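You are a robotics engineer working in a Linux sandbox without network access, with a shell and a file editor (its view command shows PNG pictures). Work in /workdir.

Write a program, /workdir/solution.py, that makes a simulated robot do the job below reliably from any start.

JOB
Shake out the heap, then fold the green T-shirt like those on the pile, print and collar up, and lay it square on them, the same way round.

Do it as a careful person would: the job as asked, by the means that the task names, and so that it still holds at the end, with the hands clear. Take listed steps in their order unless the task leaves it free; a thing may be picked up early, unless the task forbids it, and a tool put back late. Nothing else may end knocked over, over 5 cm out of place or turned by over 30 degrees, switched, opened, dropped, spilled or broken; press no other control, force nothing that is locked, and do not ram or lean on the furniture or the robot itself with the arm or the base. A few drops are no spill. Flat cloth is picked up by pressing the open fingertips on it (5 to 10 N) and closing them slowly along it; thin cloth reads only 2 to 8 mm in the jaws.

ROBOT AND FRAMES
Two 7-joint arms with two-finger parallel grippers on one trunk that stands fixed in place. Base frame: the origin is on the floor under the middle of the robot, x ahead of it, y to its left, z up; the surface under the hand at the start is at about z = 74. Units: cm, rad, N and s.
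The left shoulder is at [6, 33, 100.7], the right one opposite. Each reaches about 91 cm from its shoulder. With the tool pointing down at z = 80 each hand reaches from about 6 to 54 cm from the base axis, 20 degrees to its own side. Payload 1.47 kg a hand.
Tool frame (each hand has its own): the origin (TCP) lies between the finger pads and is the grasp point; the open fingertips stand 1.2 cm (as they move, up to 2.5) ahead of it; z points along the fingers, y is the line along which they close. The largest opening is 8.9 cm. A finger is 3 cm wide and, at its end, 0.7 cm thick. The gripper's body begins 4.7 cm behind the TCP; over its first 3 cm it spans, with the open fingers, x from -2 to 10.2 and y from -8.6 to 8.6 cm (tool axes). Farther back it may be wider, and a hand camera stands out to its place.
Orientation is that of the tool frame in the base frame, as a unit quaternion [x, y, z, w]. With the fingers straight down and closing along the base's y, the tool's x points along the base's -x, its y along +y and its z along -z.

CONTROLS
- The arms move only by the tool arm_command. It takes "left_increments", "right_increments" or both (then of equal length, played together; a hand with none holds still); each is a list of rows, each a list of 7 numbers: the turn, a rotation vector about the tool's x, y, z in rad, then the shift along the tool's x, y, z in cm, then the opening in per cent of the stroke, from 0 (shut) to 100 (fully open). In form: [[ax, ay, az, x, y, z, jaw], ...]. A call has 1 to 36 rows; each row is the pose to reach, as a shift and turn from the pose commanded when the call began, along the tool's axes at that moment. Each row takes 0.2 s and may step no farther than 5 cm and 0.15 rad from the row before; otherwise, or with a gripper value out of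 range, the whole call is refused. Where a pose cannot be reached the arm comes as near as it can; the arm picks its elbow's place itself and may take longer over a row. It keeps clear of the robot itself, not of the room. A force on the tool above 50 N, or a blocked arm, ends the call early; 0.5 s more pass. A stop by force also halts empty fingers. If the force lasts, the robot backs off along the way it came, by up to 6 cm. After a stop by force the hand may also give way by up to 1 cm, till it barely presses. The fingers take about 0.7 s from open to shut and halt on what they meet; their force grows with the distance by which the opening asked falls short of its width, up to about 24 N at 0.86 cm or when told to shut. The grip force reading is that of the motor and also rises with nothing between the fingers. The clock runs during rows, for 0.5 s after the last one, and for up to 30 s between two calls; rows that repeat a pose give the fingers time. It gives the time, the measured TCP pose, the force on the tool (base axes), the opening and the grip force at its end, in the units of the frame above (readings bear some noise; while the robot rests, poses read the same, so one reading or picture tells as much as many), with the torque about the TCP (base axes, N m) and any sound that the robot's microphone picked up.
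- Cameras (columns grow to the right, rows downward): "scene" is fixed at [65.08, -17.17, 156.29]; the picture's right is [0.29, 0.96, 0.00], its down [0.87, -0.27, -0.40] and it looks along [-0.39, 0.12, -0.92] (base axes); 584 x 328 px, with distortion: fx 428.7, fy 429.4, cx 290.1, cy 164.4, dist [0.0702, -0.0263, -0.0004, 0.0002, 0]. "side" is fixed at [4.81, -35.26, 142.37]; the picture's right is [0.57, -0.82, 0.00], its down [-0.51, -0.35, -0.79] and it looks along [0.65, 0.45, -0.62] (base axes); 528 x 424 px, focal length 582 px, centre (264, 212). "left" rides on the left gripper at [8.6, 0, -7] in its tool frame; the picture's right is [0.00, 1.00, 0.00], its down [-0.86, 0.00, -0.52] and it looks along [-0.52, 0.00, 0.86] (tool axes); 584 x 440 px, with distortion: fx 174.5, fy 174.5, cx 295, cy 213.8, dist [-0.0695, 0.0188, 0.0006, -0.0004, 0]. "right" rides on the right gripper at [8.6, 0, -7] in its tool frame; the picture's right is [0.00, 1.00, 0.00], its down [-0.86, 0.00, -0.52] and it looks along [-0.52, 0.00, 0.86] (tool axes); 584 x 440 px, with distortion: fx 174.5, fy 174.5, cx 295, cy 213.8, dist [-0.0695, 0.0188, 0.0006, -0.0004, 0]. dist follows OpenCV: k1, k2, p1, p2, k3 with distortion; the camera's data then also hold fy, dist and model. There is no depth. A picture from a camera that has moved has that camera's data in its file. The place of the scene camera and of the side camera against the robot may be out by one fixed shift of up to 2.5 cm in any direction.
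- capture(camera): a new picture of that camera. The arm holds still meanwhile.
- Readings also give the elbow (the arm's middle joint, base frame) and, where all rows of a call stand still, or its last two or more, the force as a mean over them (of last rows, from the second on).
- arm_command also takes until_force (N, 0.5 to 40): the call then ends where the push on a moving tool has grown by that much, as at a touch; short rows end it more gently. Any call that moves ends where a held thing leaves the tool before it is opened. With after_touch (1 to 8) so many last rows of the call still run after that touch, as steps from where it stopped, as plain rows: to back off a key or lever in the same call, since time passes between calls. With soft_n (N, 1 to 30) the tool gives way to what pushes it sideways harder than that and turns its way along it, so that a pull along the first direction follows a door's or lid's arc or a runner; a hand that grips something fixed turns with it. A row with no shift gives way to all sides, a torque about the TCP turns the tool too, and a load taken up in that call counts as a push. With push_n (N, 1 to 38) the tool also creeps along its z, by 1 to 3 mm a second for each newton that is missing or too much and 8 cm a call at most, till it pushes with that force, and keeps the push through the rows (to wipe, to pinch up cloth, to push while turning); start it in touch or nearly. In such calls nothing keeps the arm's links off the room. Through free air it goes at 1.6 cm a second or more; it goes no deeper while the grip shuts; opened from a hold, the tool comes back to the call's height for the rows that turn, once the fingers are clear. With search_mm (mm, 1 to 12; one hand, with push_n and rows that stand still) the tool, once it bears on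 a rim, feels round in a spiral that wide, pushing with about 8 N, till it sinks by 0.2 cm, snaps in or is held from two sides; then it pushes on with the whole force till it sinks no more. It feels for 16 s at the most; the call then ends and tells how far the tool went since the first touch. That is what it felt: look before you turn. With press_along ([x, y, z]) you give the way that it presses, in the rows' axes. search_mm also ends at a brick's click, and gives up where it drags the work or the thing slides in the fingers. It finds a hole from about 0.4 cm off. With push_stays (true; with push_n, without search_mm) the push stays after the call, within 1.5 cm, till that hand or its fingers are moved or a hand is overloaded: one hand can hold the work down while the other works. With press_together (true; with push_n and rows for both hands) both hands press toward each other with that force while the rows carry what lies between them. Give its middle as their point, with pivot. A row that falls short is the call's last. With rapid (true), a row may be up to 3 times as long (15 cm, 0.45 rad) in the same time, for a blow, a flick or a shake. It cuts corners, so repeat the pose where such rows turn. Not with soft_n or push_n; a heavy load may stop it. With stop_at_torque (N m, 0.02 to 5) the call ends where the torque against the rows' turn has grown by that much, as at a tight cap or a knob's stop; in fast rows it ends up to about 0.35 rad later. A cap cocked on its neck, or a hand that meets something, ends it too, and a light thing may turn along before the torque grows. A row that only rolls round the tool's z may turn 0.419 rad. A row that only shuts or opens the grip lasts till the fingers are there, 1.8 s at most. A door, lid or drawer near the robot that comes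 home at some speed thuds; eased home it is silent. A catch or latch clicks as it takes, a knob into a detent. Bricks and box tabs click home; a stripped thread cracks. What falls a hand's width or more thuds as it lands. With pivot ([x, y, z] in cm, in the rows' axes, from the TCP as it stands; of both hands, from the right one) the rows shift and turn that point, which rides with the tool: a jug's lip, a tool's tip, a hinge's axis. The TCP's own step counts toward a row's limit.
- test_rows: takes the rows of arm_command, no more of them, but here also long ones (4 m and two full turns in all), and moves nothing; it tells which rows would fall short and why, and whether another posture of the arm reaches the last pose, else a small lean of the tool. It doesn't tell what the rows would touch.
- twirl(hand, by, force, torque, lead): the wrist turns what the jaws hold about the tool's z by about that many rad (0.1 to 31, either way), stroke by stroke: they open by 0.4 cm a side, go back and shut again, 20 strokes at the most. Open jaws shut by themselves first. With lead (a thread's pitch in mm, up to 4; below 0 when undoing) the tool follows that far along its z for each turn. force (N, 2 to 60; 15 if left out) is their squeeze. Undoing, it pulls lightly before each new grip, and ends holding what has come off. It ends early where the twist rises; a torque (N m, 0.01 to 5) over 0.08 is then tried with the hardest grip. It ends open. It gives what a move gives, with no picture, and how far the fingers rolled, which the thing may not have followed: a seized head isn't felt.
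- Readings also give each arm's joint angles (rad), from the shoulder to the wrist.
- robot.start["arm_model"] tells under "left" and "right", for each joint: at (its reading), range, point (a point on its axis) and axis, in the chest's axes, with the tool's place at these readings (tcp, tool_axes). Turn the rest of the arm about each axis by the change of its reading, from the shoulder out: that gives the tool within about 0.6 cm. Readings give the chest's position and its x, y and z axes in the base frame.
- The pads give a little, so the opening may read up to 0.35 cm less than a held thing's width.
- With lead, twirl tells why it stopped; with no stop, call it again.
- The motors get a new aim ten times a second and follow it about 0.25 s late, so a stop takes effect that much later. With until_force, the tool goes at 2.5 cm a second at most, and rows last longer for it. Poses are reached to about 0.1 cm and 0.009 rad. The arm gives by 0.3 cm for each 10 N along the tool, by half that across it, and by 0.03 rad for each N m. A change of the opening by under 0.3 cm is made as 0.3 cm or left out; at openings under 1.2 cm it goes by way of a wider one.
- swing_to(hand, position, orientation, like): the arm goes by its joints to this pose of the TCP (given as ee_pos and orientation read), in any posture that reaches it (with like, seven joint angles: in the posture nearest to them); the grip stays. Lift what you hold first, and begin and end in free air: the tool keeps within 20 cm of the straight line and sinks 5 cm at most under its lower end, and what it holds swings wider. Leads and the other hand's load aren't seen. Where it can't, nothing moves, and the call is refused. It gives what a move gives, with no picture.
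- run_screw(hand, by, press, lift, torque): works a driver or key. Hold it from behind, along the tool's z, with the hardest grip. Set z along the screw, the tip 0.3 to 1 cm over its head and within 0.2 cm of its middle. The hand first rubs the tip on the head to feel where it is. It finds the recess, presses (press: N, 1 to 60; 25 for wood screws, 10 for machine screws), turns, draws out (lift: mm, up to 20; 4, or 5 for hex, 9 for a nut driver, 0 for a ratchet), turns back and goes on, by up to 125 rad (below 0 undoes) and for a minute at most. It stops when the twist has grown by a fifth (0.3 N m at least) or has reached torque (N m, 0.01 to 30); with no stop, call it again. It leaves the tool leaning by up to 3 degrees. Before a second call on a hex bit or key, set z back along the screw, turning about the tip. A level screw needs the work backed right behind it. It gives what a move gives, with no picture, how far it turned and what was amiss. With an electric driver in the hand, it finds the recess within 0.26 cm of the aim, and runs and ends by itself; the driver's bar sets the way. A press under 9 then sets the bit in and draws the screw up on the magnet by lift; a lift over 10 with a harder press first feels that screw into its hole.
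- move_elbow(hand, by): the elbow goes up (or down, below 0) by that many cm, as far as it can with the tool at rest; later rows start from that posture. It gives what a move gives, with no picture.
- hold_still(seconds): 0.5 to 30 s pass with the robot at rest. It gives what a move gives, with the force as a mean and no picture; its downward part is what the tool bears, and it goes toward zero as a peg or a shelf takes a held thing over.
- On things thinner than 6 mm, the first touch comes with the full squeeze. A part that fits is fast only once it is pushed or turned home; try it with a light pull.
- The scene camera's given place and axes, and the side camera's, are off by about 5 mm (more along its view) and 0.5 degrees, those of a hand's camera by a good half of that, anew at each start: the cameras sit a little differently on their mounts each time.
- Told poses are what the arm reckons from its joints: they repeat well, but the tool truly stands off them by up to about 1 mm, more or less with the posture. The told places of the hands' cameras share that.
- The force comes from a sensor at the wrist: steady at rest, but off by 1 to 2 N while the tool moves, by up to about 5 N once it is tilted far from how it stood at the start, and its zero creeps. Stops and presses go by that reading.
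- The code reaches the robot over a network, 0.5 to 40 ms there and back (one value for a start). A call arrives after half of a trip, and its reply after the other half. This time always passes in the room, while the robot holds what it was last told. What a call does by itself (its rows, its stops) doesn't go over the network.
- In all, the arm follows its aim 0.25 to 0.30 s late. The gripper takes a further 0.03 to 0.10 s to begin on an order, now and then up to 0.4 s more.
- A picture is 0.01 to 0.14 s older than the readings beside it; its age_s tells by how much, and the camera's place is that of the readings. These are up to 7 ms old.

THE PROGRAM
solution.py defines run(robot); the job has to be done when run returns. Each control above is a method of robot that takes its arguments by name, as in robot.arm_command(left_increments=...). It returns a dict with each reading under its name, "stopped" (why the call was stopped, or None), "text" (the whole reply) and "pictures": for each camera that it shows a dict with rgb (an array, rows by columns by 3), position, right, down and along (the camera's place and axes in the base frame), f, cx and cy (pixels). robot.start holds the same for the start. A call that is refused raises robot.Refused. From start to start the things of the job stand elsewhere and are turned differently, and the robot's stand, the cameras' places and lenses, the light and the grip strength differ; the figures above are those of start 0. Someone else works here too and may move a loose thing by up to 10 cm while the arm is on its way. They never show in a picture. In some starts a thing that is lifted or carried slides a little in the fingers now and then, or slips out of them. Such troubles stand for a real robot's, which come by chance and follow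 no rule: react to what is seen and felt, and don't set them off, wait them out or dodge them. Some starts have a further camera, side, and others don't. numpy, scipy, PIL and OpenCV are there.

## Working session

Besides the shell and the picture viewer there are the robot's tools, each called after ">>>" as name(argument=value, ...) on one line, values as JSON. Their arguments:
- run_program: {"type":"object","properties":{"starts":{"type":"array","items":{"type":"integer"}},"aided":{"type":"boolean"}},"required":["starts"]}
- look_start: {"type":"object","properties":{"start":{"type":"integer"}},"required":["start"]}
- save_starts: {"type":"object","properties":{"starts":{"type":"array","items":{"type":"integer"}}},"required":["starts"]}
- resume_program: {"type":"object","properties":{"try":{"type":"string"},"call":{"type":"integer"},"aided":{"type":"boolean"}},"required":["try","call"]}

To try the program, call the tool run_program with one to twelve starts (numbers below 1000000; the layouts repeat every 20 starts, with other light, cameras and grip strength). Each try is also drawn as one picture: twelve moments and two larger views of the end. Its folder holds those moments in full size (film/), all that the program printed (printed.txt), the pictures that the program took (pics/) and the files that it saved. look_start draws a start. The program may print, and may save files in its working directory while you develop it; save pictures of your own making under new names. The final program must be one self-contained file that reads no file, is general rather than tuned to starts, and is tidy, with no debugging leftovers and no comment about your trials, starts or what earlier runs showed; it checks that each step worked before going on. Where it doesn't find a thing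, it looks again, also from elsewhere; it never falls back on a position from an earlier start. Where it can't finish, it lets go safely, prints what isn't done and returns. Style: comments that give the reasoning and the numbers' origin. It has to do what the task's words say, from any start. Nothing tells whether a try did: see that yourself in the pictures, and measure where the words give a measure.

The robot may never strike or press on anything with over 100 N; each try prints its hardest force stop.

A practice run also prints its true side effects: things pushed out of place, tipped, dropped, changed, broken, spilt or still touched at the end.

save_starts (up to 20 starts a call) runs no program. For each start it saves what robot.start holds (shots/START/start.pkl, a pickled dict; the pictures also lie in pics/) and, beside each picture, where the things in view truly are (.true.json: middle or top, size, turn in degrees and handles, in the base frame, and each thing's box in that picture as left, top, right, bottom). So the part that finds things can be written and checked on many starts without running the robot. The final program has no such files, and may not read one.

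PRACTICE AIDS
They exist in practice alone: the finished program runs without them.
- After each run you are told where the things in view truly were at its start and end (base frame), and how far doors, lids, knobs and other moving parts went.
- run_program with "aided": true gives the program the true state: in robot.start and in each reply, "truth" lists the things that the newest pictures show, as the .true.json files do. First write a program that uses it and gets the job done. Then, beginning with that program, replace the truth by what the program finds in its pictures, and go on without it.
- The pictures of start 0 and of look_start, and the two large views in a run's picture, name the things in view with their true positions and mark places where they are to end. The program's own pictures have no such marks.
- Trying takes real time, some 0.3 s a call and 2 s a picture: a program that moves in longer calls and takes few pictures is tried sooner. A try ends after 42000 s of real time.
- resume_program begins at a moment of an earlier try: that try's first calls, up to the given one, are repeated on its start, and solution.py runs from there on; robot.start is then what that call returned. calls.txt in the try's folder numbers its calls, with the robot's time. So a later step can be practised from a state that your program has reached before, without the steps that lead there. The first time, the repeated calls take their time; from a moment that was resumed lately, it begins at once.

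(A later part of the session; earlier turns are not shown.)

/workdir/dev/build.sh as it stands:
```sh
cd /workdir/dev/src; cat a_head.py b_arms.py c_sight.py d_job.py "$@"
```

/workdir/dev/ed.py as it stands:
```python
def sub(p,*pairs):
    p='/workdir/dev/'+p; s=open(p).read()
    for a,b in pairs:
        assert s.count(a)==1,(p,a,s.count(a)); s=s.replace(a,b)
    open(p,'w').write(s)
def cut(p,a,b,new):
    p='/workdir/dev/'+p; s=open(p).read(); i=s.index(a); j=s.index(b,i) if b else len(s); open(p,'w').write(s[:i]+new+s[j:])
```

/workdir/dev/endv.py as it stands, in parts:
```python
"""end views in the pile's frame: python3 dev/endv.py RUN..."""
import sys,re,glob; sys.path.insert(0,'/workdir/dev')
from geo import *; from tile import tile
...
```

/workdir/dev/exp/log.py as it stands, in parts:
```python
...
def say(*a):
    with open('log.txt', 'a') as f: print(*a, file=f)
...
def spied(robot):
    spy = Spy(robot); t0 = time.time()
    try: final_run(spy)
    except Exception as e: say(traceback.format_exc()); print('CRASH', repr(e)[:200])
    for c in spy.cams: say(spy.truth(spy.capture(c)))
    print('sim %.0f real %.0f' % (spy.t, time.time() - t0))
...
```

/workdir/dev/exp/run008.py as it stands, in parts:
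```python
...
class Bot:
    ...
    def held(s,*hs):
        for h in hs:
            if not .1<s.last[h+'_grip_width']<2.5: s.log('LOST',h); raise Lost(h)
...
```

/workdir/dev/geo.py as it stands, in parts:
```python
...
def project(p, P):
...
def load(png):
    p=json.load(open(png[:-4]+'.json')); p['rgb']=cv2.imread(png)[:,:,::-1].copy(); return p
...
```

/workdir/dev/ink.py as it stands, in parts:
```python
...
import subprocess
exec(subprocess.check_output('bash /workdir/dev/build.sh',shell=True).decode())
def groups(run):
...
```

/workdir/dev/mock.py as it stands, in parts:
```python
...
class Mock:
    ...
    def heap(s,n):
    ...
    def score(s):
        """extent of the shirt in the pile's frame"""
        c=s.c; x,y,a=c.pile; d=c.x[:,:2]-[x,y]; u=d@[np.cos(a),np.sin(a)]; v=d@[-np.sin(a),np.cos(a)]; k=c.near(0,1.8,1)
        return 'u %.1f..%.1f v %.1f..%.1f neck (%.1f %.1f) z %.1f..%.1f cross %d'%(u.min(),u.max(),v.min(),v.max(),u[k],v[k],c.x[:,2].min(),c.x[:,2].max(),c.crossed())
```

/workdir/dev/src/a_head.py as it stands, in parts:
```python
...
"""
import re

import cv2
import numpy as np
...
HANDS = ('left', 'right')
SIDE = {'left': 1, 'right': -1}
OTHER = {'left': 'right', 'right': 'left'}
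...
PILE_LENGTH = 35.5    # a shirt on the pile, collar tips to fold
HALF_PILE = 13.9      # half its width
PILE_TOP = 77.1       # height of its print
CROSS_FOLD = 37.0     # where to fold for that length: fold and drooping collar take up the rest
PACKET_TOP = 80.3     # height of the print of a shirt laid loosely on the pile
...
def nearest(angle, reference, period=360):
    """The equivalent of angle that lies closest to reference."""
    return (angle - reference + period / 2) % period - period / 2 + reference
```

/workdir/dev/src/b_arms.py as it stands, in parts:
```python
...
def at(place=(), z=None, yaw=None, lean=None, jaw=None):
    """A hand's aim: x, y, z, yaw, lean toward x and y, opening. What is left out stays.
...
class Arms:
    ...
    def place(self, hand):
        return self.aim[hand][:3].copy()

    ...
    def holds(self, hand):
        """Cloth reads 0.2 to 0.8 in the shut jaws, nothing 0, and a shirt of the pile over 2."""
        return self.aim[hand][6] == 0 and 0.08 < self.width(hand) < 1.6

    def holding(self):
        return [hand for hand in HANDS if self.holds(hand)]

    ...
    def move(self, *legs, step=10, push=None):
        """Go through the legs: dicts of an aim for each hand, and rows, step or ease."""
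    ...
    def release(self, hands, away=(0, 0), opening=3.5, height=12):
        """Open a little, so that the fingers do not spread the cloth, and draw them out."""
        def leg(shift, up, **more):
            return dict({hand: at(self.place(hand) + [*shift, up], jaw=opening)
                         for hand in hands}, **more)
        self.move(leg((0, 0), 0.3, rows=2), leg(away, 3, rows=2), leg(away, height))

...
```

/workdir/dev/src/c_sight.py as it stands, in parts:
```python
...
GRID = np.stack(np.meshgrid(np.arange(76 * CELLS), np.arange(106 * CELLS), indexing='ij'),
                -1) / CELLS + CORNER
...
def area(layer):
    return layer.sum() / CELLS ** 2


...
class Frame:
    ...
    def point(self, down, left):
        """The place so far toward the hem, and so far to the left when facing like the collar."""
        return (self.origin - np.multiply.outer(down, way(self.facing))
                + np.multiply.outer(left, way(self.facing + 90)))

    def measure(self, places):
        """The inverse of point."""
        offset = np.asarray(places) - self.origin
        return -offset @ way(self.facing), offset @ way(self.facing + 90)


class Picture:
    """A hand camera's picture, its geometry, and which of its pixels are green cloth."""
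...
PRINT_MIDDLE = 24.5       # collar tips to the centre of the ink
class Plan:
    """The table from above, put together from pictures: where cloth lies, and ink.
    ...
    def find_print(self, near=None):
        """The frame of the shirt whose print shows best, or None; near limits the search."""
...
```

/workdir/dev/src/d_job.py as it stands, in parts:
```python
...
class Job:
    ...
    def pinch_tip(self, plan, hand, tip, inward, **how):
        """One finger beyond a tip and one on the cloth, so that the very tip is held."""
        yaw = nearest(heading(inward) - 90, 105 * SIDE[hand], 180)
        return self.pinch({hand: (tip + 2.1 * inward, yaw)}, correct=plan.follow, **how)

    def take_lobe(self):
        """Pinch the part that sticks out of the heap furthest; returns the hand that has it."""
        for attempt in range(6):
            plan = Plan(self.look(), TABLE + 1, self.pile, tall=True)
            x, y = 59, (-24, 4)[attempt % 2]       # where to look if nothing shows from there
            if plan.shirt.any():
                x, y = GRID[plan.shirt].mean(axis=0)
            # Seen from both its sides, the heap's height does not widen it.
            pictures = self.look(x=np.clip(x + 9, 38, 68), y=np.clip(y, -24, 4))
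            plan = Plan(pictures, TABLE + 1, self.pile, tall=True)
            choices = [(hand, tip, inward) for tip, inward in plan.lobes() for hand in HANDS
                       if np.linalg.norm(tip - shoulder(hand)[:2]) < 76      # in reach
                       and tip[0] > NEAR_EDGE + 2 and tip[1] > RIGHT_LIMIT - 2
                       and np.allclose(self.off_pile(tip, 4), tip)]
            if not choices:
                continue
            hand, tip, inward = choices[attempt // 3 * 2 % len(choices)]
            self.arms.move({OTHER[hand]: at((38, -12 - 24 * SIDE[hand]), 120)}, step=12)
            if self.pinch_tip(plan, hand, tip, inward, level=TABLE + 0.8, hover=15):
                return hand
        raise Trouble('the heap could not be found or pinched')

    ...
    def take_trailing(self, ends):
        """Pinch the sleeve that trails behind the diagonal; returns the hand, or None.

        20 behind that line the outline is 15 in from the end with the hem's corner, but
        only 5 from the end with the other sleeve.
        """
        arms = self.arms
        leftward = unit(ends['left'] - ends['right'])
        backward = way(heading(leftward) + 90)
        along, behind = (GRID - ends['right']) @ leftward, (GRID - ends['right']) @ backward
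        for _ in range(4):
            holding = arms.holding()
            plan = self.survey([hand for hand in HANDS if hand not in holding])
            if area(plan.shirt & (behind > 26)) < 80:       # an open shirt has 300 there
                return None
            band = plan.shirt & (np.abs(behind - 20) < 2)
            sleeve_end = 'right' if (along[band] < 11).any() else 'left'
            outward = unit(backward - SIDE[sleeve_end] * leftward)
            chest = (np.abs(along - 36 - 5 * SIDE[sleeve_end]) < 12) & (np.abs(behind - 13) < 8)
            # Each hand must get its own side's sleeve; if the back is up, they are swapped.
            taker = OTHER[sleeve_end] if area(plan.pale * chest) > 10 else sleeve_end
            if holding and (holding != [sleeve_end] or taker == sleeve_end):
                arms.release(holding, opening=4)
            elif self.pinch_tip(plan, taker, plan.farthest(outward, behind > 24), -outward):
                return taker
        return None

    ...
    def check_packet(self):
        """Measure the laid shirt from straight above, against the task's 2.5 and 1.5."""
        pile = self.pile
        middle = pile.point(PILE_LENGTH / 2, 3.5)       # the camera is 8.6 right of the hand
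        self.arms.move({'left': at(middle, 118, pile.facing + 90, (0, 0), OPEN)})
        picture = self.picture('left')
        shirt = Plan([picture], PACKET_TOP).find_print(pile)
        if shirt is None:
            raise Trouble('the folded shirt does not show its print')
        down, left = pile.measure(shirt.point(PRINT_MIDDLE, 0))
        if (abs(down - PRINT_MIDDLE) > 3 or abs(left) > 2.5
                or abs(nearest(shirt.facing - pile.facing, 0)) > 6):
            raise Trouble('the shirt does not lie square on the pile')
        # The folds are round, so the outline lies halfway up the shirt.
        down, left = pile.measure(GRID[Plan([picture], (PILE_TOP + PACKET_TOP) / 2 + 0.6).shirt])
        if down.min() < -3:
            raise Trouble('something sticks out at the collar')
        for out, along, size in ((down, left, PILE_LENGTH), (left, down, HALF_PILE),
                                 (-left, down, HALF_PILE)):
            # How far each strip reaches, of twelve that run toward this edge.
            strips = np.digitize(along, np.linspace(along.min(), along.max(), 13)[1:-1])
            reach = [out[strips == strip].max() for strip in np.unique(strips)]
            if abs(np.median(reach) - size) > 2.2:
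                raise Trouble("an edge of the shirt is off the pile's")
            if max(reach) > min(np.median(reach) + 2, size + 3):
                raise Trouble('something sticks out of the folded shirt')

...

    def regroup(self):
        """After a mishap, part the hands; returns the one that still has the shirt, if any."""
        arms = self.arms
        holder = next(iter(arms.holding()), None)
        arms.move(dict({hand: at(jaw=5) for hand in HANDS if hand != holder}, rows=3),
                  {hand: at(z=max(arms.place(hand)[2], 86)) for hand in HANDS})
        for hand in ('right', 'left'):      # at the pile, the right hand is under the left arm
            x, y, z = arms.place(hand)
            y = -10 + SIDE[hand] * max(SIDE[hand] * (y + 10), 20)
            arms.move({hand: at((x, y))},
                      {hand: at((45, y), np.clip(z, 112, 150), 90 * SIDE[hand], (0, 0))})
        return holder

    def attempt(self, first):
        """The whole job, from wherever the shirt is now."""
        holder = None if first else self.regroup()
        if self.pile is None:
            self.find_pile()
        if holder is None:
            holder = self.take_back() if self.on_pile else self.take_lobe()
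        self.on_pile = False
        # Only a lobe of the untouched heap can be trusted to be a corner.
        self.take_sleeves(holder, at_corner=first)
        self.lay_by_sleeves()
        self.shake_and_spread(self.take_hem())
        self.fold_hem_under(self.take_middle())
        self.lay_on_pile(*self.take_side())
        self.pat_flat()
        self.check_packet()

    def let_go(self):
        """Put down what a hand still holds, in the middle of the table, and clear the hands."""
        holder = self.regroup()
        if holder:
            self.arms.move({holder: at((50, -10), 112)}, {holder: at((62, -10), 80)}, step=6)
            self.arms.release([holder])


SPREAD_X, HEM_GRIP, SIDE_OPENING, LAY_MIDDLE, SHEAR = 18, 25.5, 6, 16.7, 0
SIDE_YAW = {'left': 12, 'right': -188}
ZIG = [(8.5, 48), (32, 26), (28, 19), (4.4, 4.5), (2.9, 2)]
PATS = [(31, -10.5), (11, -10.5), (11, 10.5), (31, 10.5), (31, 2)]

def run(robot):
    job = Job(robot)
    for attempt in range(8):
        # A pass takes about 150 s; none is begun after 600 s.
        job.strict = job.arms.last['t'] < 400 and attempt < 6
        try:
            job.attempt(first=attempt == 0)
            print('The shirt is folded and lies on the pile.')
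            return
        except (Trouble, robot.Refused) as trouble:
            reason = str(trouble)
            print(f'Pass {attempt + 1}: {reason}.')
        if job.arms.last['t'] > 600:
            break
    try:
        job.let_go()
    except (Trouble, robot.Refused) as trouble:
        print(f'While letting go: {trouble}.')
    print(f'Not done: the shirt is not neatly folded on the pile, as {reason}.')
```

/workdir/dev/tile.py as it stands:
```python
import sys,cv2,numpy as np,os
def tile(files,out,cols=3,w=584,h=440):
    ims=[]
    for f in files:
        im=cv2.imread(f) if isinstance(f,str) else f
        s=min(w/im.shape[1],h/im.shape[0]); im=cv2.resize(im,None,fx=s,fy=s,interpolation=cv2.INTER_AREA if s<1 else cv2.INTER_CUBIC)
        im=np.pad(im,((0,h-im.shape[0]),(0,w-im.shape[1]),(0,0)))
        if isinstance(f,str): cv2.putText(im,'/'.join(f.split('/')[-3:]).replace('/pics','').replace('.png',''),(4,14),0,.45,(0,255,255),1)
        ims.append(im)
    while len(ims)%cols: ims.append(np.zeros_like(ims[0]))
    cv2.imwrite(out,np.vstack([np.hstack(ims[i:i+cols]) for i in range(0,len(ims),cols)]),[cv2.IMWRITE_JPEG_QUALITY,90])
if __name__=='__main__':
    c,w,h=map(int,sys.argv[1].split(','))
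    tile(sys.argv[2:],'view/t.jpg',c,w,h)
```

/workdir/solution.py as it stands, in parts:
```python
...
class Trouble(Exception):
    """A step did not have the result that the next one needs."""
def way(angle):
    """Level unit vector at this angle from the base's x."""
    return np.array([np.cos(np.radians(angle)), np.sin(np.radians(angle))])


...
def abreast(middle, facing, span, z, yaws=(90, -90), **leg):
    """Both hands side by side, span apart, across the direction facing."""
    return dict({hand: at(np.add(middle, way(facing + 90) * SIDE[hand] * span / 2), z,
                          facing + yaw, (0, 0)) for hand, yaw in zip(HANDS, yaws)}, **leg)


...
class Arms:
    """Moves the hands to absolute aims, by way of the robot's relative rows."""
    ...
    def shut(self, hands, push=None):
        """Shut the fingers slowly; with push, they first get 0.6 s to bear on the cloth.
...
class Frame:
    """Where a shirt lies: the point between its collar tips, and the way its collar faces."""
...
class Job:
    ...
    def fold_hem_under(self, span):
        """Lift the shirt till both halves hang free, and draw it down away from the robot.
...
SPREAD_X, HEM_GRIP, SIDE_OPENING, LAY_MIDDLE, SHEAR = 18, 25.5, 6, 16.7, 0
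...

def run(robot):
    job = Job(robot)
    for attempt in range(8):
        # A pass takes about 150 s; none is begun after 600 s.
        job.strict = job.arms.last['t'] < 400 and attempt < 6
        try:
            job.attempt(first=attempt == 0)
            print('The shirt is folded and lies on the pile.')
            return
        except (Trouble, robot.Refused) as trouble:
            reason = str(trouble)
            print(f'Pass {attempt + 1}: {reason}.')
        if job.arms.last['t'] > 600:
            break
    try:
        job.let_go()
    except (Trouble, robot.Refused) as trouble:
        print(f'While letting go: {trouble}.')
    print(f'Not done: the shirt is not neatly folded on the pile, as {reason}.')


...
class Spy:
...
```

View /workdir/view/t.jpg

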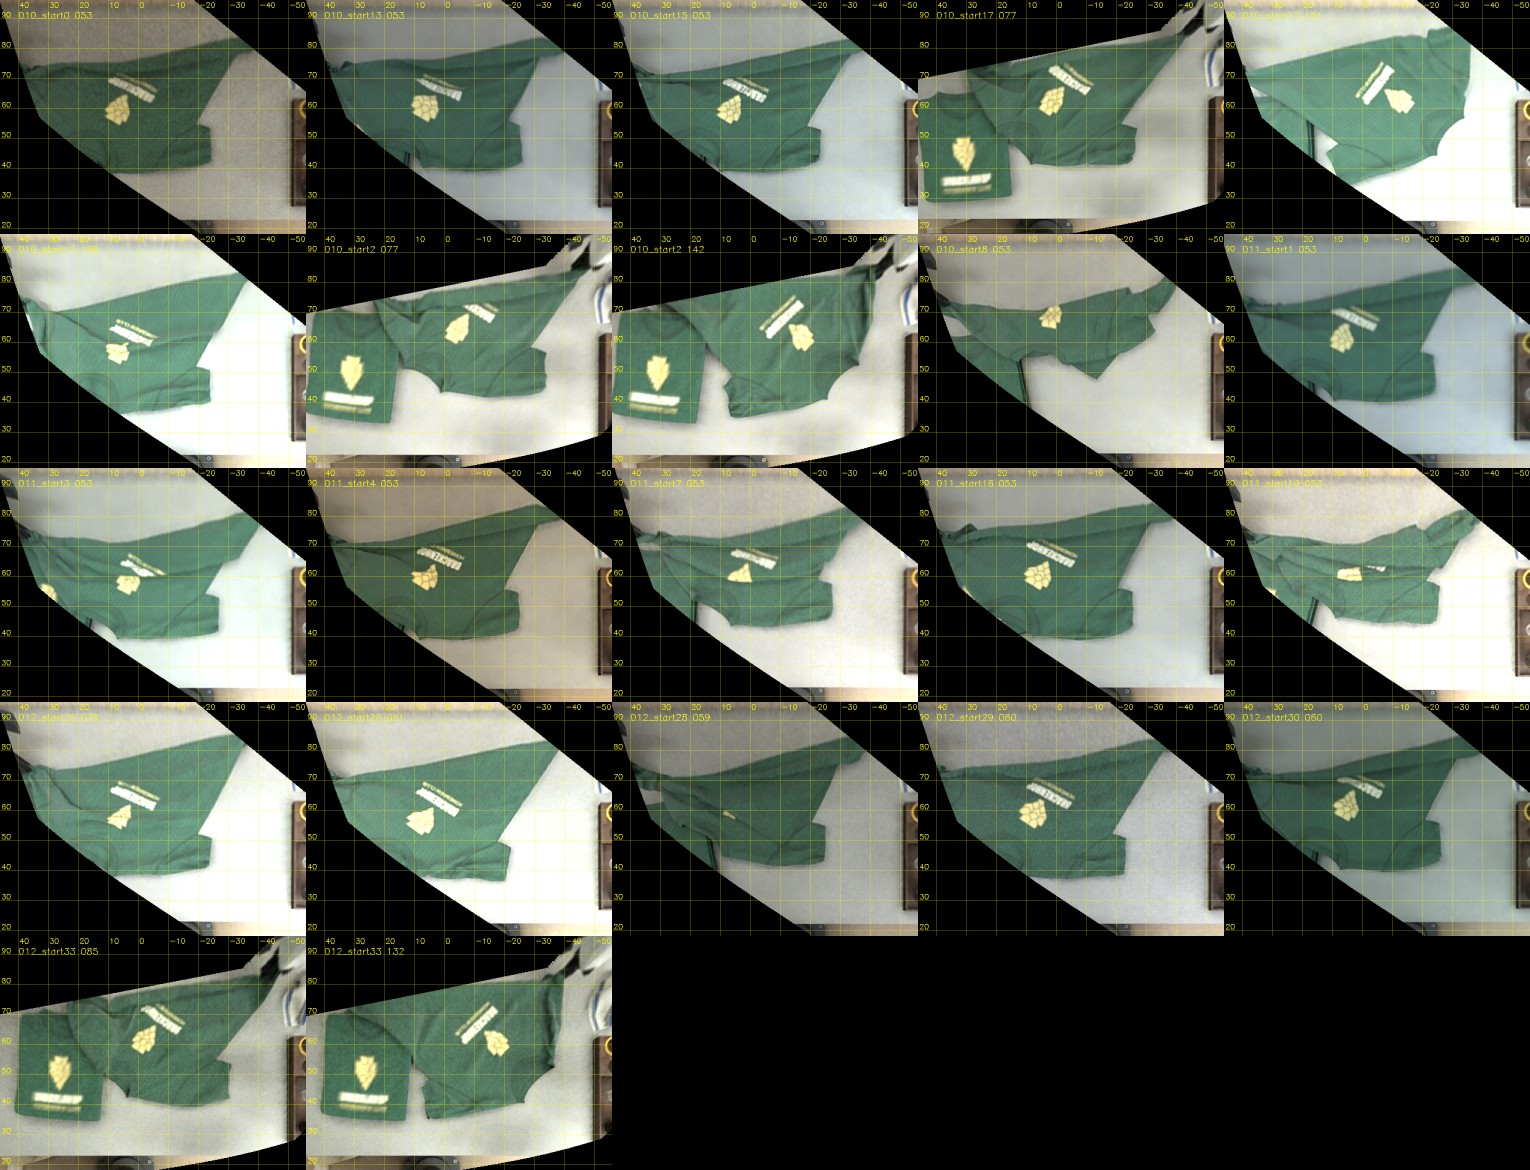

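```bash
cd /workdir/dev; cat endv.py | head -30; cat > last.py <<'EOF'
# top views (check_packet's picture) of finished packets, in the pile's frame, with measures
import sys,re,glob,subprocess; sys.path.insert(0,'/workdir/dev')
from geo import load, project
from tile import tile
exec(subprocess.check_output('bash /workdir/dev/build.sh',shell=True).decode())
def top(f,pile,z,s=10):
    p=load(f); D,Lf=np.meshgrid(np.arange(-6,42,1/s),np.arange(20,-20,-1/s),indexing='ij')
    uv=project(p,np.dstack([pile.point(D,Lf),np.full(D.shape,z)])).astype(np.float32)
    im=cv2.remap(p['rgb'],uv[...,0],uv[...,1],cv2.INTER_CUBIC); g=120/np.median(im[...,1][100:380,100:300])
    im=np.clip(im*g,0,255).astype(np.uint8)[:,:,::-1].copy()
    cv2.rectangle(im,(int((20-HALF_PILE)*s),6*s),(int((20+HALF_PILE)*s),int((6+PILE_LENGTH)*s)),(0,0,255),1); return im
ims=[]
for run in sys.argv[1:]:
    fs=sorted(glob.glob('/workdir/runs/%s/pics/*_left.png'%run))[1:]
    cast=Picture(load(fs[0])).cast; pile=None
    pile=Plan([Picture(load(fs[0]),cast)],PILE_TOP).find_print()
    pic=Picture(load(fs[-1]),cast); pl=Plan([pic],PACKET_TOP); sh=pl.find_print(pile); txt=run
    if sh:
        d,l=pile.measure(sh.point(PRINT_MIDDLE,0)); txt+=' print down%+.1f left%+.1f turn%+.1f'%(d-PRINT_MIDDLE,l,nearest(sh.facing-pile.facing,0))
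    down,left=pile.measure(GRID[Plan([pic],(PILE_TOP+PACKET_TOP)/2+.6).shirt]); txt+=' top %.1f'%down.min()
    for nm,out,along,size in (('fold',down,left,PILE_LENGTH),('L',left,down,HALF_PILE),('R',-left,down,HALF_PILE)):
        st=np.digitize(along,np.linspace(along.min(),along.max(),13)[1:-1]); r=np.array([out[st==k].max() for k in np.unique(st)])-size
        txt+=' | %s %+.1f %+.1f %+.1f max%+.1f'%(nm,r[2],np.median(r),r[-3],r.max())
    print(txt); im=top(fs[-1],pile,79.3); cv2.putText(im,run,(4,16),0,.55,(0,255,255),1); ims.append(im)
tile(ims,'/workdir/view/t.jpg',min(len(ims),4 if len(ims)>6 else 3),400 if len(ims)<=8 else 360,480 if len(ims)<=8 else 432)
EOF
python3 last.py 012_start{25,26,29,30,33}
```

```text
"""end views in the pile's frame: python3 dev/endv.py RUN..."""
import sys,re,glob; sys.path.insert(0,'/workdir/dev')
from geo import *; from tile import tile
LAY=json.load(open('/workdir/dev/layouts.json'))
def view(f,pose,z,s=9):
    p=load(f); x,y,a=pose; e=np.array([np.cos(a),np.sin(a)]); n=np.array([-e[1],e[0]])
    U,V=np.meshgrid(25-np.arange(50*s)/s,21-np.arange(42*s)/s,indexing='ij'); P=np.dstack([[x,y]+U[...,None]*e+V[...,None]*n,np.full(U.shape,z)])
    uv=project(p,P).astype(np.float32); im=cv2.remap(p['rgb'],uv[...,0],uv[...,1],cv2.INTER_CUBIC).astype(float); im=(255*np.clip(im/np.percentile(im,90)*.9,0,1)**.75).astype(np.uint8)[:,:,::-1].copy()
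    for (u0,u1,w),c in (((17.1,-18,13.9),(255,255,0)),((18.6+1.5,-18.6-1.5,14.3+1.5),(0,0,255))): cv2.rectangle(im,(int((21-w)*s),int((25-u0)*s)),(int((21+w)*s),int((25-u1)*s)),c,1)
    cv2.putText(im,f.split('/')[-3]+' '+f.split('/')[-1][:-4]+' z%.0f'%z,(4,14),0,.45,(0,0,255),1); return im
if __name__=='__main__':
    ims=[]
    for run in sys.argv[1:]:
        n=int(run.split('start')[1])%20; x,y,yaw=LAY[str(n)]; pose=(x,y,np.radians(yaw+90)); g=lambda c:sorted(glob.glob('/workdir/runs/%s/pics/*_%s.png'%(run,c)))
        ims.append([view(g('left')[1],pose,77.1),view(g('left')[-2],pose,79.5)])
    tile([r[i] for i in range(2) for r in ims],'/workdir/view/t.jpg',len(ims),378,450)
012_start25 print down-2.9 left+0.8 turn+1.7 top -2.3 | fold -1.2 -1.3 -1.1 max-0.7 | L +1.0 +1.3 +1.7 max+1.7 | R +0.1 -0.5 -0.5 max+0.1
012_start26 print down-1.8 left+0.0 turn+1.8 top -1.5 | fold -1.0 -0.9 +0.0 max+0.0 | L +0.6 +0.6 +0.6 max+0.9 | R -0.2 -0.4 -0.4 max-0.2
012_start29 print down-2.1 left+0.6 turn+2.9 top -1.6 | fold -1.4 -1.1 -0.1 max+0.2 | L +1.3 +1.4 +1.4 max+1.9 | R -0.6 -0.7 -0.6 max-0.5
012_start30 print down-2.7 left-0.3 turn+3.1 top -1.4 | fold -0.7 -0.5 -0.3 max+0.1 | L +0.5 +0.4 +0.2 max+0.8 | R -0.0 -0.2 -0.1 max-0.0
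012_start33 print down-0.8 left-0.7 turn+3.8 top -0.3 | fold +0.3 +0.3 +0.7 max+0.7 | L +0.1 -0.2 -0.2 max+0.1 | R -0.2 -0.1 -0.1 max+0.2
```

View /workdir/view/t.jpg

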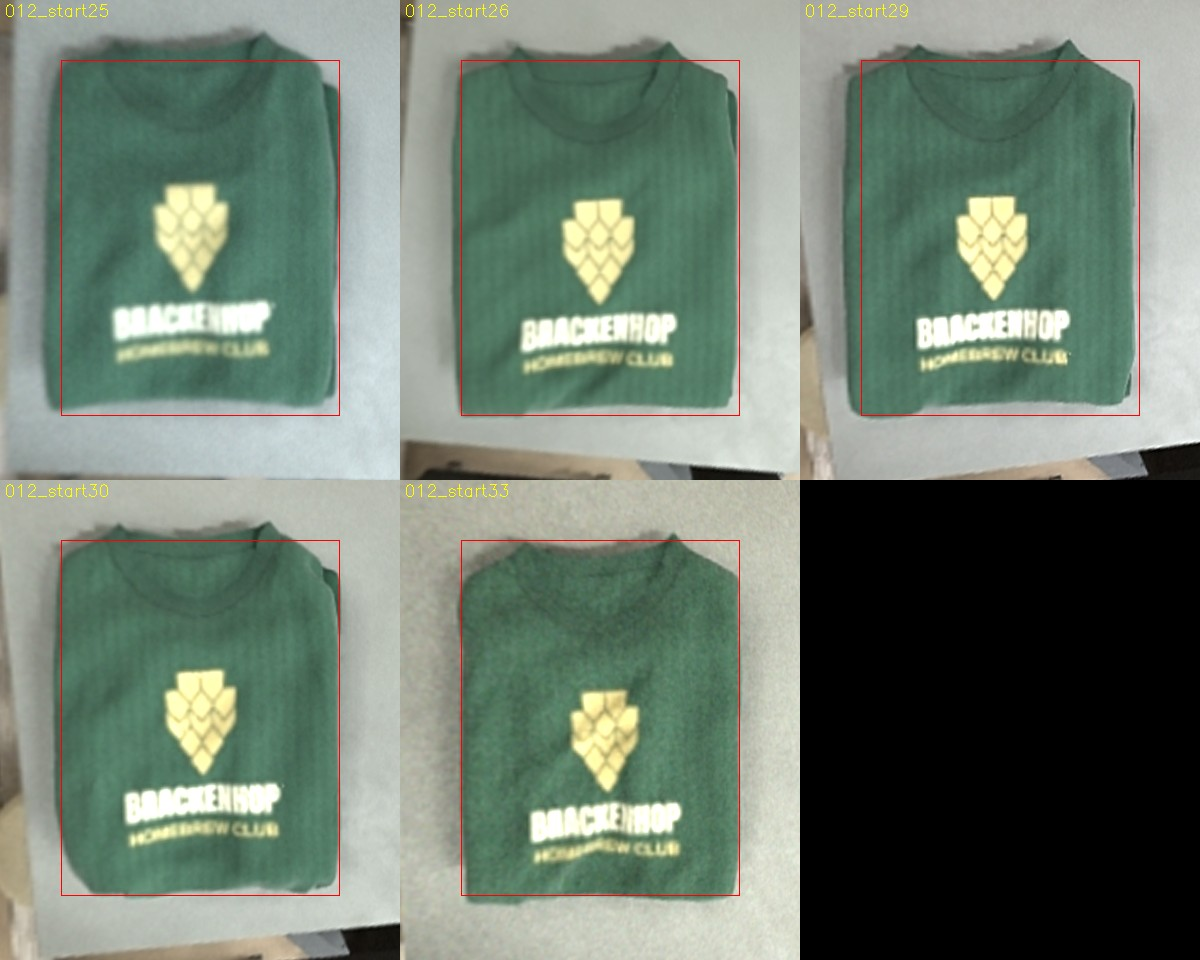

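```bash
cd /workdir/dev; cp -r src old/src_012; python3 - <<'EOF'
from ed import sub,cut
sub('src/d_job.py',
('''        """One finger beyond a tip and one on the cloth, so that the very tip is held."""
''','''        """One finger beyond a tip and one on the cloth, so that the very tip is held."""
        other = OTHER[hand]
        if not self.arms.holds(other):      # it waits at least 30 further to its own side
            y = SIDE[other] * max(SIDE[other] * tip[1] + 30, 10)
            self.arms.move({other: at((38, y), 120)}, step=12)
'''),
('''            self.arms.move({OTHER[hand]: at((38, -12 - 24 * SIDE[hand]), 120)}, step=12)
''',''),
('''            # Each hand must get its own side's sleeve; if the back is up, they are swapped.
            taker = OTHER[sleeve_end] if area(plan.pale * chest) > 10 else sleeve_end
''','''            # Each hand must get its own side's sleeve; if the back is up, they are swapped.
            # Pleats may hide most of the print, but the back shows no ink at all.
            taker = OTHER[sleeve_end] if area(chest & (plan.pale > 0.5)) > 0.5 else sleeve_end
'''),
('''        down, left = pile.measure(shirt.point(PRINT_MIDDLE, 0))
        if (abs(down - PRINT_MIDDLE) > 3 or abs(left) > 2.5
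                or abs(nearest(shirt.facing - pile.facing, 0)) > 6):
''','''        left = pile.measure(shirt.point(PRINT_MIDDLE, 0))[1]
        if abs(left) > 2.5 or abs(nearest(shirt.facing - pile.facing, 0)) > 7:
'''),
)
cut('src/d_job.py','    def regroup(self):','    def attempt(self','''    def regroup(self):
        """After a mishap, part the hands; returns the one that still has the shirt, if any."""
        arms = self.arms
        holder = next(iter(arms.holding()), None)
        opening = dict({hand: at(jaw=5) for hand in HANDS if hand != holder}, rows=3)
        rising = {hand: at(z=max(arms.place(hand)[2], 86)) for hand in HANDS}
        outward = {hand: -10 + SIDE[hand] * max(SIDE[hand] * (arms.place(hand)[1] + 10), 22)
                   for hand in HANDS}
        right, left = ({hand: at((np.nan, outward[hand]))} for hand in ('right', 'left'))
        # Either hand may be in the other's way; at the pile, the right is under the left arm.
        for leg in (opening, rising, right, left, right):
            with suppress(Trouble):
                arms.move(leg)
        arms.move({hand: at((45, outward[hand]), np.clip(arms.place(hand)[2], 112, 150),
                            90 * SIDE[hand], (0, 0)) for hand in HANDS})
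        return holder

''')
cut('src/d_job.py','    def let_go(self):','SPREAD_X, HEM','''    def let_go(self):
        """Put down what a hand still holds, in the middle of the table, and clear the hands."""
        with suppress(Trouble, self.robot.Refused):
            holder = self.regroup()
            if holder:
                self.arms.move({holder: at((50, -10 + 10 * SIDE[holder]), 112)},
                               {holder: at((62, np.nan), 80)}, step=6)
        with suppress(Trouble, self.robot.Refused):
            self.arms.release(HANDS, opening=5)


''')
cut('src/d_job.py','    try:\n        job.let_go()','    print(f\'Not done','    job.let_go()\n')
sub('src/d_job.py',('= 18, 25.5, 6, 16.7, 0','= 18, 25.5, 6, 17.0, 0'),('ZIG = [(8.5, 48), (32, 26), (28, 19), (4.4, 4.5), (2.9, 2)]','ZIG = [(8, 48), (31.5, 26), (27.5, 19), (3.9, 4.5), (2.5, 2)]'))
sub('src/a_head.py',('import re\n','import re\nfrom contextlib import suppress\n'),('CROSS_FOLD = 37.0','CROSS_FOLD = 36.5'))
EOF
cat kin2.py; cat m2.py; cat layouts.json
```

```text
"""kinematics of regroup + hang from each phase of the side fold"""
import sys,os,numpy as np,copy
sys.path.insert(0,'/workdir/dev')
import mock; from mock import Mock
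exec(os.popen('bash /workdir/dev/build.sh').read())
class Stop(Exception): pass
for n in eval(sys.argv[1]):
  for phase in range(4):
    for lost in HANDS:
      m=Mock(n,'/tmp/m/k',init=lambda m:None,pics=False); m.kine=True; j=Job(m); x,y,a=m.c.pile; j.pile=Frame(*([x,y]+way(np.degrees(a))*17.1),np.degrees(a)); A=j.arms
      j.picture=lambda h:None; j.track_pile=lambda p:None; my=j.middle_line(); m.note=lambda *a:m.warn.append('%d:'%m.calls+' '.join(map(str,a)))
      j.look(); shirt=Frame(33,my,180); downs={'left':11.5,'right':35.3}
      T={h:(shirt.point(downs[h],-HALF_PILE),shirt.facing+SIDE_YAW[h]) for h in HANDS}; A.move({h:at(p+[0,4 if h=='left' else -20],102,yaw,(0,0)) for h,(p,yaw) in T.items()}); j.pinch(T)
      k=[0]
      def ch(*h):
          if k[0]==phase: raise Stop
          k[0]+=1
      A.check_hold=ch
      try: j.lay_on_pile(shirt,37,downs)
      except Stop: pass
      m.warn.clear(); m.calls=0; A.holding=lambda:[OTHER[lost]]; k[0]=phase
      try: j.take_lowest(j.regroup())
      except Stop: pass
      except Trouble as e: m.warn.append('TROUBLE %s'%e)
      print(n,phase,lost,' | '.join(w.replace('near ','') for w in m.warn if 'j5/j7' not in w))
import sys,os,glob,numpy as np,pickle,time
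sys.path.insert(0,'/workdir/dev')
import mock; from mock import Mock; from tile import tile
exec(os.popen('bash /workdir/dev/build.sh').read())
name=sys.argv[1]; n=int(sys.argv[2]); begin=sys.argv[3]; code=sys.argv[4]; V=eval('dict(%s)'%(sys.argv[5] if len(sys.argv)>5 else '')); out='/tmp/m/'+name; globals().update({k:v for k,v in V.items() if k.isupper()})
os.system('rm -rf '+out); os.makedirs(out); os.chdir(out)
def init(m):
    c=m.c
    if begin.startswith('heap'): return m.heap(int(begin[4:]))
    if begin=='u': c.flat((85,-28),np.pi,0); c.X[:,2]+=4
    elif begin=='h': c.flat((94,-18),np.pi,0); c.X[:,2]+=4
    elif begin=='t': c.flat((24,-14),0,1); c.X[:,2]+=4
    else: c.X[:]=np.load('/tmp/m/%s.npy'%begin)
    for k in range(60): c.step()
m=Mock(n,out,init=init,**V.get('kw',{})); t0=time.time(); job=j=Job(m); x,y,a=m.c.pile
def save(k): np.save('/tmp/m/%s_%s.npy'%(name,k),m.c.X)
try:
    if code!='run(m)': j.pile=Frame(*([x,y]+way(np.degrees(a))*17.1),np.degrees(a))
    exec(code)
except Exception:
    import traceback; traceback.print_exc()
print(m.score()); print('sim %.0f real %.0f'%(m.t,time.time()-t0))
F=sorted(glob.glob('f*.jpg')); F=[F[i] for i in V['show'] if i<len(F)] if 'show' in V else F; tile([cv2.imread(f) for f in F],'/workdir/view/%s.jpg'%name,V.get('cols',6),320,260)
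{"0": [51.6, 26.1, -82.0], "1": [44.9, 28.5, -82.0], "2": [51.8, 29.1, -97.0], "3": [53.6, 26.8, -101.0], "4": [47.5, 26.4, -101.0], "5": [50.2, 27.5, -89.0], "6": [47.9, 25.8, -85.0], "7": [50.3, 31.0, -91.0], "8": [45.5, 24.8, -78.0], "9": [49.2, 26.7, -98.0], "10": [48.3, 27.7, -96.0], "11": [46.7, 28.8, -89.0], "12": [49.5, 25.5, -90.0], "13": [52.5, 24.3, -95.0], "14": [52.4, 26.1, -90.0], "15": [47.2, 28.3, -89.0], "16": [55.5, 24.8, -78.0], "17": [46.6, 29.1, -85.0], "18": [50.6, 28.1, -93.0], "19": [52.9, 27.7, -102.0]}
```

```bash
cd /workdir/dev; python3 kin2.py "(3,8)" 2>&1 | cut -c1-220; python3 - <<'EOF'
import pickle,glob,json
print(glob.glob('/workdir/shots/*')[:3]); f=glob.glob('/workdir/shots/*/pics/*scene*.true.json')[0]; print(open(f).read()[:1500])
EOF
```

```text
3 0 left 
3 0 right 
3 1 left 1:arms 4-4 1.3 | 2:arms 4-4 1.3
3 1 right 1:arms 4-4 1.3 | 2:arms 13-3 1.2
3 2 left 
3 2 right 
3 3 left 1:arms 13-8 0.9 | 2:arms 13-8 -0.1
3 3 right 1:arms 13-8 0.9 | 2:arms 13-8 -0.1
8 0 left 
8 0 right 
8 1 left 
8 1 right 
8 2 left 
8 2 right 
8 3 left 
8 3 right 
['/workdir/shots/3', '/workdir/shots/8', '/workdir/shots/5']
{"time_s": 0.0, "things": [{"name": "green t-shirt", "centre": [53.0, -3.2, 78.4], "corners": [[43.9, 3.9, 74.3], [46.4, -17.8, 74.7], [63.9, -10.4, 75.0], [59.3, 4.3, 80.1]], "top_z": 88.4, "own_corners": [[43.6, -4.0, 74.4], [54.0, -1.4, 74.2], [45.0, -15.8, 75.2], [46.1, 2.7, 74.1]], "lies_open": 0.12, "neck": [63.9, -6.4, 74.5], "box": [212, 59, 345, 179]}, {"name": "folded green t-shirt", "centre": [53.6, 26.8, 76.9], "size": [28.6, 37.2, 2.0], "yaw": -101.0, "tilt": 0, "foot_top_z": [76.0, 77.9], "box": [36, 90, 209, 238]}, {"name": "green capped bottle", "centre": [32.0, -56.6, 82.8], "size": [4.9, 4.9, 16.4], "yaw": -90.0, "tilt":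 0, "foot_top_z": [74.6, 91.0]}, {"name": "folded green t-shirt", "centre": [55.1, 27.0, 74.9], "size": [28.6, 37.2, 2.0], "yaw": -103.0, "tilt": 0, "foot_top_z": [73.6, 76.2], "box": [42, 91, 189, 137]}, {"name": "tasting glass", "centre": [42.5, -56.6, 78.3], "size": [5.0, 4.8, 7.4], "yaw": -90.0, "tilt": 0, "foot_top_z": [74.6, 82.0]}]}
```

```bash
cd /workdir/dev; python3 - <<'EOF'
import json
L=json.load(open('layouts.json'))
open('exp/inject.py','w').write('''
LAYOUTS = %r
def lane(robot, table):
    tops = [t for t in robot.start['truth'] if t['name'].startswith('folded')]
    c = max(tops, key=lambda t: t['centre'][2])
    n = min(LAYOUTS, key=lambda k: np.linalg.norm(np.subtract(LAYOUTS[k], [*c['centre'][:2], c['yaw']]) * [1, 1, .3]))
    say('lane', n, table.get(n)); globals().update(table.get(n, {}))
    return n
def inject(stage, nth, hands):
    """before the nth move of that stage (first time only) those hands lose the cloth"""
    old, state = getattr(Job, stage), dict(done=False)
    def g(self, *a, **k):
        if state['done']: return old(self, *a, **k)
        arms, count = self.arms, [0]
        def move(*legs, **kw):
            count[0] += 1
            if count[0] == nth:
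                state['done'] = True; say('INJECT', stage, hands)
                Arms.move(arms, dict({h: at(jaw=4) for h in hands}, rows=5))
                if all(h in hands for h in arms.holding()): Arms.move(arms, dict({h: at() for h in hands}, rows=3))
                Arms.move(arms, dict({h: at(jaw=0) for h in hands}, rows=2))
            return Arms.move(arms, *legs, **kw)
        arms.move = move
        try: return old(self, *a, **k)
        finally: del arms.move
    setattr(Job, stage, g)
def fail_once(stage):
    old, state = getattr(Job, stage), dict(done=False)
    def g(self, *a, **k):
        r = old(self, *a, **k)
        if not state['done']:
            state['done'] = True; raise Trouble('injected after ' + stage)
        return r
    setattr(Job, stage, g)
def blind_once():
    old, init, state = Job.take_trailing, Plan.__init__, dict(done=False)
    def blind(self, *a, **k):
        init(self, *a, **k)
        if self.pale is not None and a[1] < 76: self.pale = self.pale * 0
    def g(self, *a, **k):
        if not state['done']: Plan.__init__ = blind
        state['done'] = True
        try: return old(self, *a, **k)
        finally: Plan.__init__ = init
    Job.take_trailing = g
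''' % {int(k):v for k,v in L.items()})
open('exp/r13.py','w').write('''def run(robot):
    n = lane(robot, {8: dict(SHEAR=0), 1: dict(SHEAR=1.5), 3: dict(SHEAR=3), 4: dict(SHEAR=3), 7: dict(SHEAR=1.5), 16: dict(SHEAR=1.5)})
    if n == 8: inject('lay_on_pile', 4, ['left'])
    if n == 1: inject('lay_by_sleeves', 2, HANDS)
    if n == 3: inject('fold_hem_under', 2, ['left'])
    if n == 4: blind_once()
    if n == 7: inject('shake_and_spread', 2, ['right'])
    if n == 16: fail_once('check_packet')
    spied(robot)
''')
EOF
bash build.sh ../exp/log.py ../exp/inject.py ../exp/r13.py > ../solution.py; cd ..; python3 -c "
import solution" && python3 -m pyflakes solution.py 2>&1 | head; grep -n "truth" dev/mock.py | head -3
```

```text
python3.13: No module named pyflakes
126:    def truth(s):
134:        if s.aided: r['truth']=s.truth()
147:        if s.aided: r['truth']=s.truth()
```

```bash
cd /workdir/dev; sed -n 120,136p mock.py; cat > m3.py <<'EOF'
# run solution.py (with wrapper) on the mock: python3 m3.py LAYOUT
import sys,os,glob,time; sys.path.insert(0,'/workdir/dev')
import mock; from mock import Mock; from tile import tile
exec(open('/workdir/solution.py').read())
n=int(sys.argv[1]); out='/tmp/m/s%d'%n; os.system('rm -rf '+out); os.makedirs(out); os.chdir(out)
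m=Mock(n,out,init=lambda m:m.heap(int(sys.argv[2]) if len(sys.argv)>2 else 0),ell=1.8); x,y,a=m.c.pile
m.start['truth']=[dict(name='folded',centre=[x,y,77],yaw=np.degrees(a)-90)]
if 'Spy' in globals(): Spy.arm_command0=Spy.arm_command; i0=Spy.__init__; Spy.__init__=lambda s,r:(i0(s,r),setattr(s,'film',False))[0]
run(m); print(m.score())
EOF
(timeout 560 python3 m3.py 7 > /tmp/a.txt 2>&1 & timeout 560 python3 m3.py 4 > /tmp/b.txt 2>&1; wait); tail -5 /tmp/a.txt /tmp/b.txt | cut -c1-200; grep -h "^> \|INJ\|TROU\|lane" /tmp/m/s7/log.txt | grep -v "pinch" | cut -c1-50 | tr '\n' ';'; echo; grep -h "^> \|INJ\|TROU\|lane" /tmp/m/s4/log.txt | grep -v "pinch" | cut -c1-50| tr '\n' ';'
```

```text
        cv2.imwrite('%s/f%03d.jpg'%(s.out,s.calls),im)
    def swing_to(s,hand,position,orientation,like=None):
        a=s.H[hand]; a.aim=a.f=(np.array(position,float),Rot.from_quat(orientation)); a.p,a.R=a.aim; a.arm.q=np.array(like,float); a.arm.q,ep,er,a.P=a.arm.ik(a.p,a.R.as_matrix(),n=100); s.calls+=1; return s.hold_still(2)
    def hold_still(s,seconds):
        for k in range(int(seconds/.02)): s.tick()
        return s.reading()
    def truth(s):
        c=s.c; x=c.x; px,py,a=c.pile
        return [dict(name='green t-shirt',centre=x.mean(0).round(1).tolist(),own_corners=[x[c.near(*u)].round(1).tolist() for u in((-23.6,64),(23.6,64),(35.6,20.3),(-35.6,20.3))],neck=((x[c.near(0,1.8,1)]+x[c.near(0,7.5,0)]+x[c.near(7.3,0)]*.5+x[c.near(-7.3,0)]*.5)/3).round(1).tolist(),lies_open=0,top_z=float(x[:,2].max())),
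                dict(name='folded green t-shirt',centre=[px,py,76.9],size=[28.6,37.2,2],yaw=np.degrees(a)-90)]
    def reading(s):
        r=dict(t=round(s.t,2),stopped=None,text='',pictures={})
        for h,a in s.H.items():
            r.update({h+'_ee_pos':a.aim[0].round(2).tolist(),h+'_orientation':a.aim[1].as_quat().round(4).tolist(),h+'_ft_force':[0,0,0],h+'_grip_width':round(a.w,2),h+'_grip_force':24. if a.wa<.3 else 0.,h+'_joint angles':a.arm.q.round(2).tolist(),h+'_elbow':a.P[3].tolist()})
        if s.aided: r['truth']=s.truth()
        return r
    def picture(s,cam):
lane 7 {'SHEAR': 1.5};> attempt [] {first:True};> find_pile [] ;> take_lobe [] ;> take_sleeves [left] {at_corner:True};> lay_diagonal [left True] ;> take_lowest [left] ;> take_lowest [right] ;> take_trailing [{left:[68.8 28.5] right:[80.2 -36;> lay_diagonal [right True] ;> take_lowest [right] ;> take_trailing [{left:[68.7 28.6] right:[80.2 -36;> lay_diagonal [right True] ;> take_lowest [right] ;> take_trailing [{left:[68.8 28.4] right:[80.2 -36;TROUBLE the sleeves were not found;> attempt [] {first:False};> regroup [] ;> take_sleeves [right] {at_corner:False};> lay_diagonal [right False] ;> take_lowest [right] ;> take_lowest [left] ;> take_trailing [{left:[68.8 28.1] right:[80.1 -35;> lay_diagonal [left True] ;> take_lowest [left] ;> take_trailing [{left:[68.9 27.9] right:[80.1 -35;> lay_diagonal [left True] ;> take_lowest [left] ;> take_lowest [right] ;> take_lowest [left] ;
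lane 4 {'SHEAR': 3};> attempt [] {first:True};> find_pile [] ;> take_lobe [] ;> take_sleeves [left] {at_corner:True};> lay_diagonal [left True] ;> take_lowest [left] ;> take_lowest [right] ;> take_lowest [left] ;> take_trailing [{left:[68.7 28.7] right:[80.2 -36;> lay_diagonal [left True] ;> take_lowest [left] ;> take_trailing [{left:[68.7 28.7] right:[80.2 -36;> lay_diagonal [left True] ;> take_lowest [left] ;> take_trailing [{left:[68.8 28.3] right:[80.2 -36;TROUBLE the sleeves were not found;> attempt [] {first:False};> regroup [] ;> take_sleeves [left] {at_corner:False};> lay_diagonal [left False] ;> take_lowest [left] ;TROUBLE the lowest tip of the shirt could not be t;> attempt [] {first:False};> regroup [] ;> take_sleeves [left] {at_corner:False};> lay_diagonal [left False] ;> take_lowest [left] ;TROUBLE the lowest tip of the shirt could not be t;> attempt [] {first:False};> regroup [] ;> take_sleeves [left] {at_corner:False};> lay_diagonal [left False] ;> take_lowest [left] ;tail: option used in invalid context -- 5
```

```bash
cd /workdir/dev; cat > /tmp/ti.py <<'EOF'
import sys,os; sys.path.insert(0,'/workdir/dev')
import mock; from mock import Mock
exec(open('/workdir/solution.py').read())
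os.makedirs('/tmp/m/k',exist_ok=True); os.chdir('/tmp/m/k'); open('log.txt','w')
m=Mock(3,'/tmp/m/k',init=lambda m:None,pics=False); m.kine=True; j=Job(m); x,y,a=m.c.pile; j.pile=Frame(*([x,y]+way(np.degrees(a))*17.1),np.degrees(a))
inject('fold_hem_under',2,['left']); inject('lay_by_sleeves',2,HANDS); fail_once('pat_flat')
j.arms.move(abreast((50,-14),0,45,77)); j.arms.shut(HANDS)
for f in (lambda:j.fold_hem_under(44),j.regroup,lambda:j.fold_hem_under(44),j.lay_by_sleeves,j.pat_flat,j.let_go):
    try: f()
    except Trouble as e: print('T',e)
print(open('log.txt').read())
EOF
python3 /tmp/ti.py
```

```text
T the left hand has lost the shirt
T the left hand has lost the shirt
T injected after pat_flat
> fold_hem_under [44] 
INJECT fold_hem_under ['left']
> regroup [] 
> fold_hem_under [44] 
TROUBLE the left hand has lost the shirt
> lay_by_sleeves [] 
TROUBLE the left hand has lost the shirt
> pat_flat [] 
TROUBLE injected after pat_flat
> let_go [] 
> regroup [] 
```

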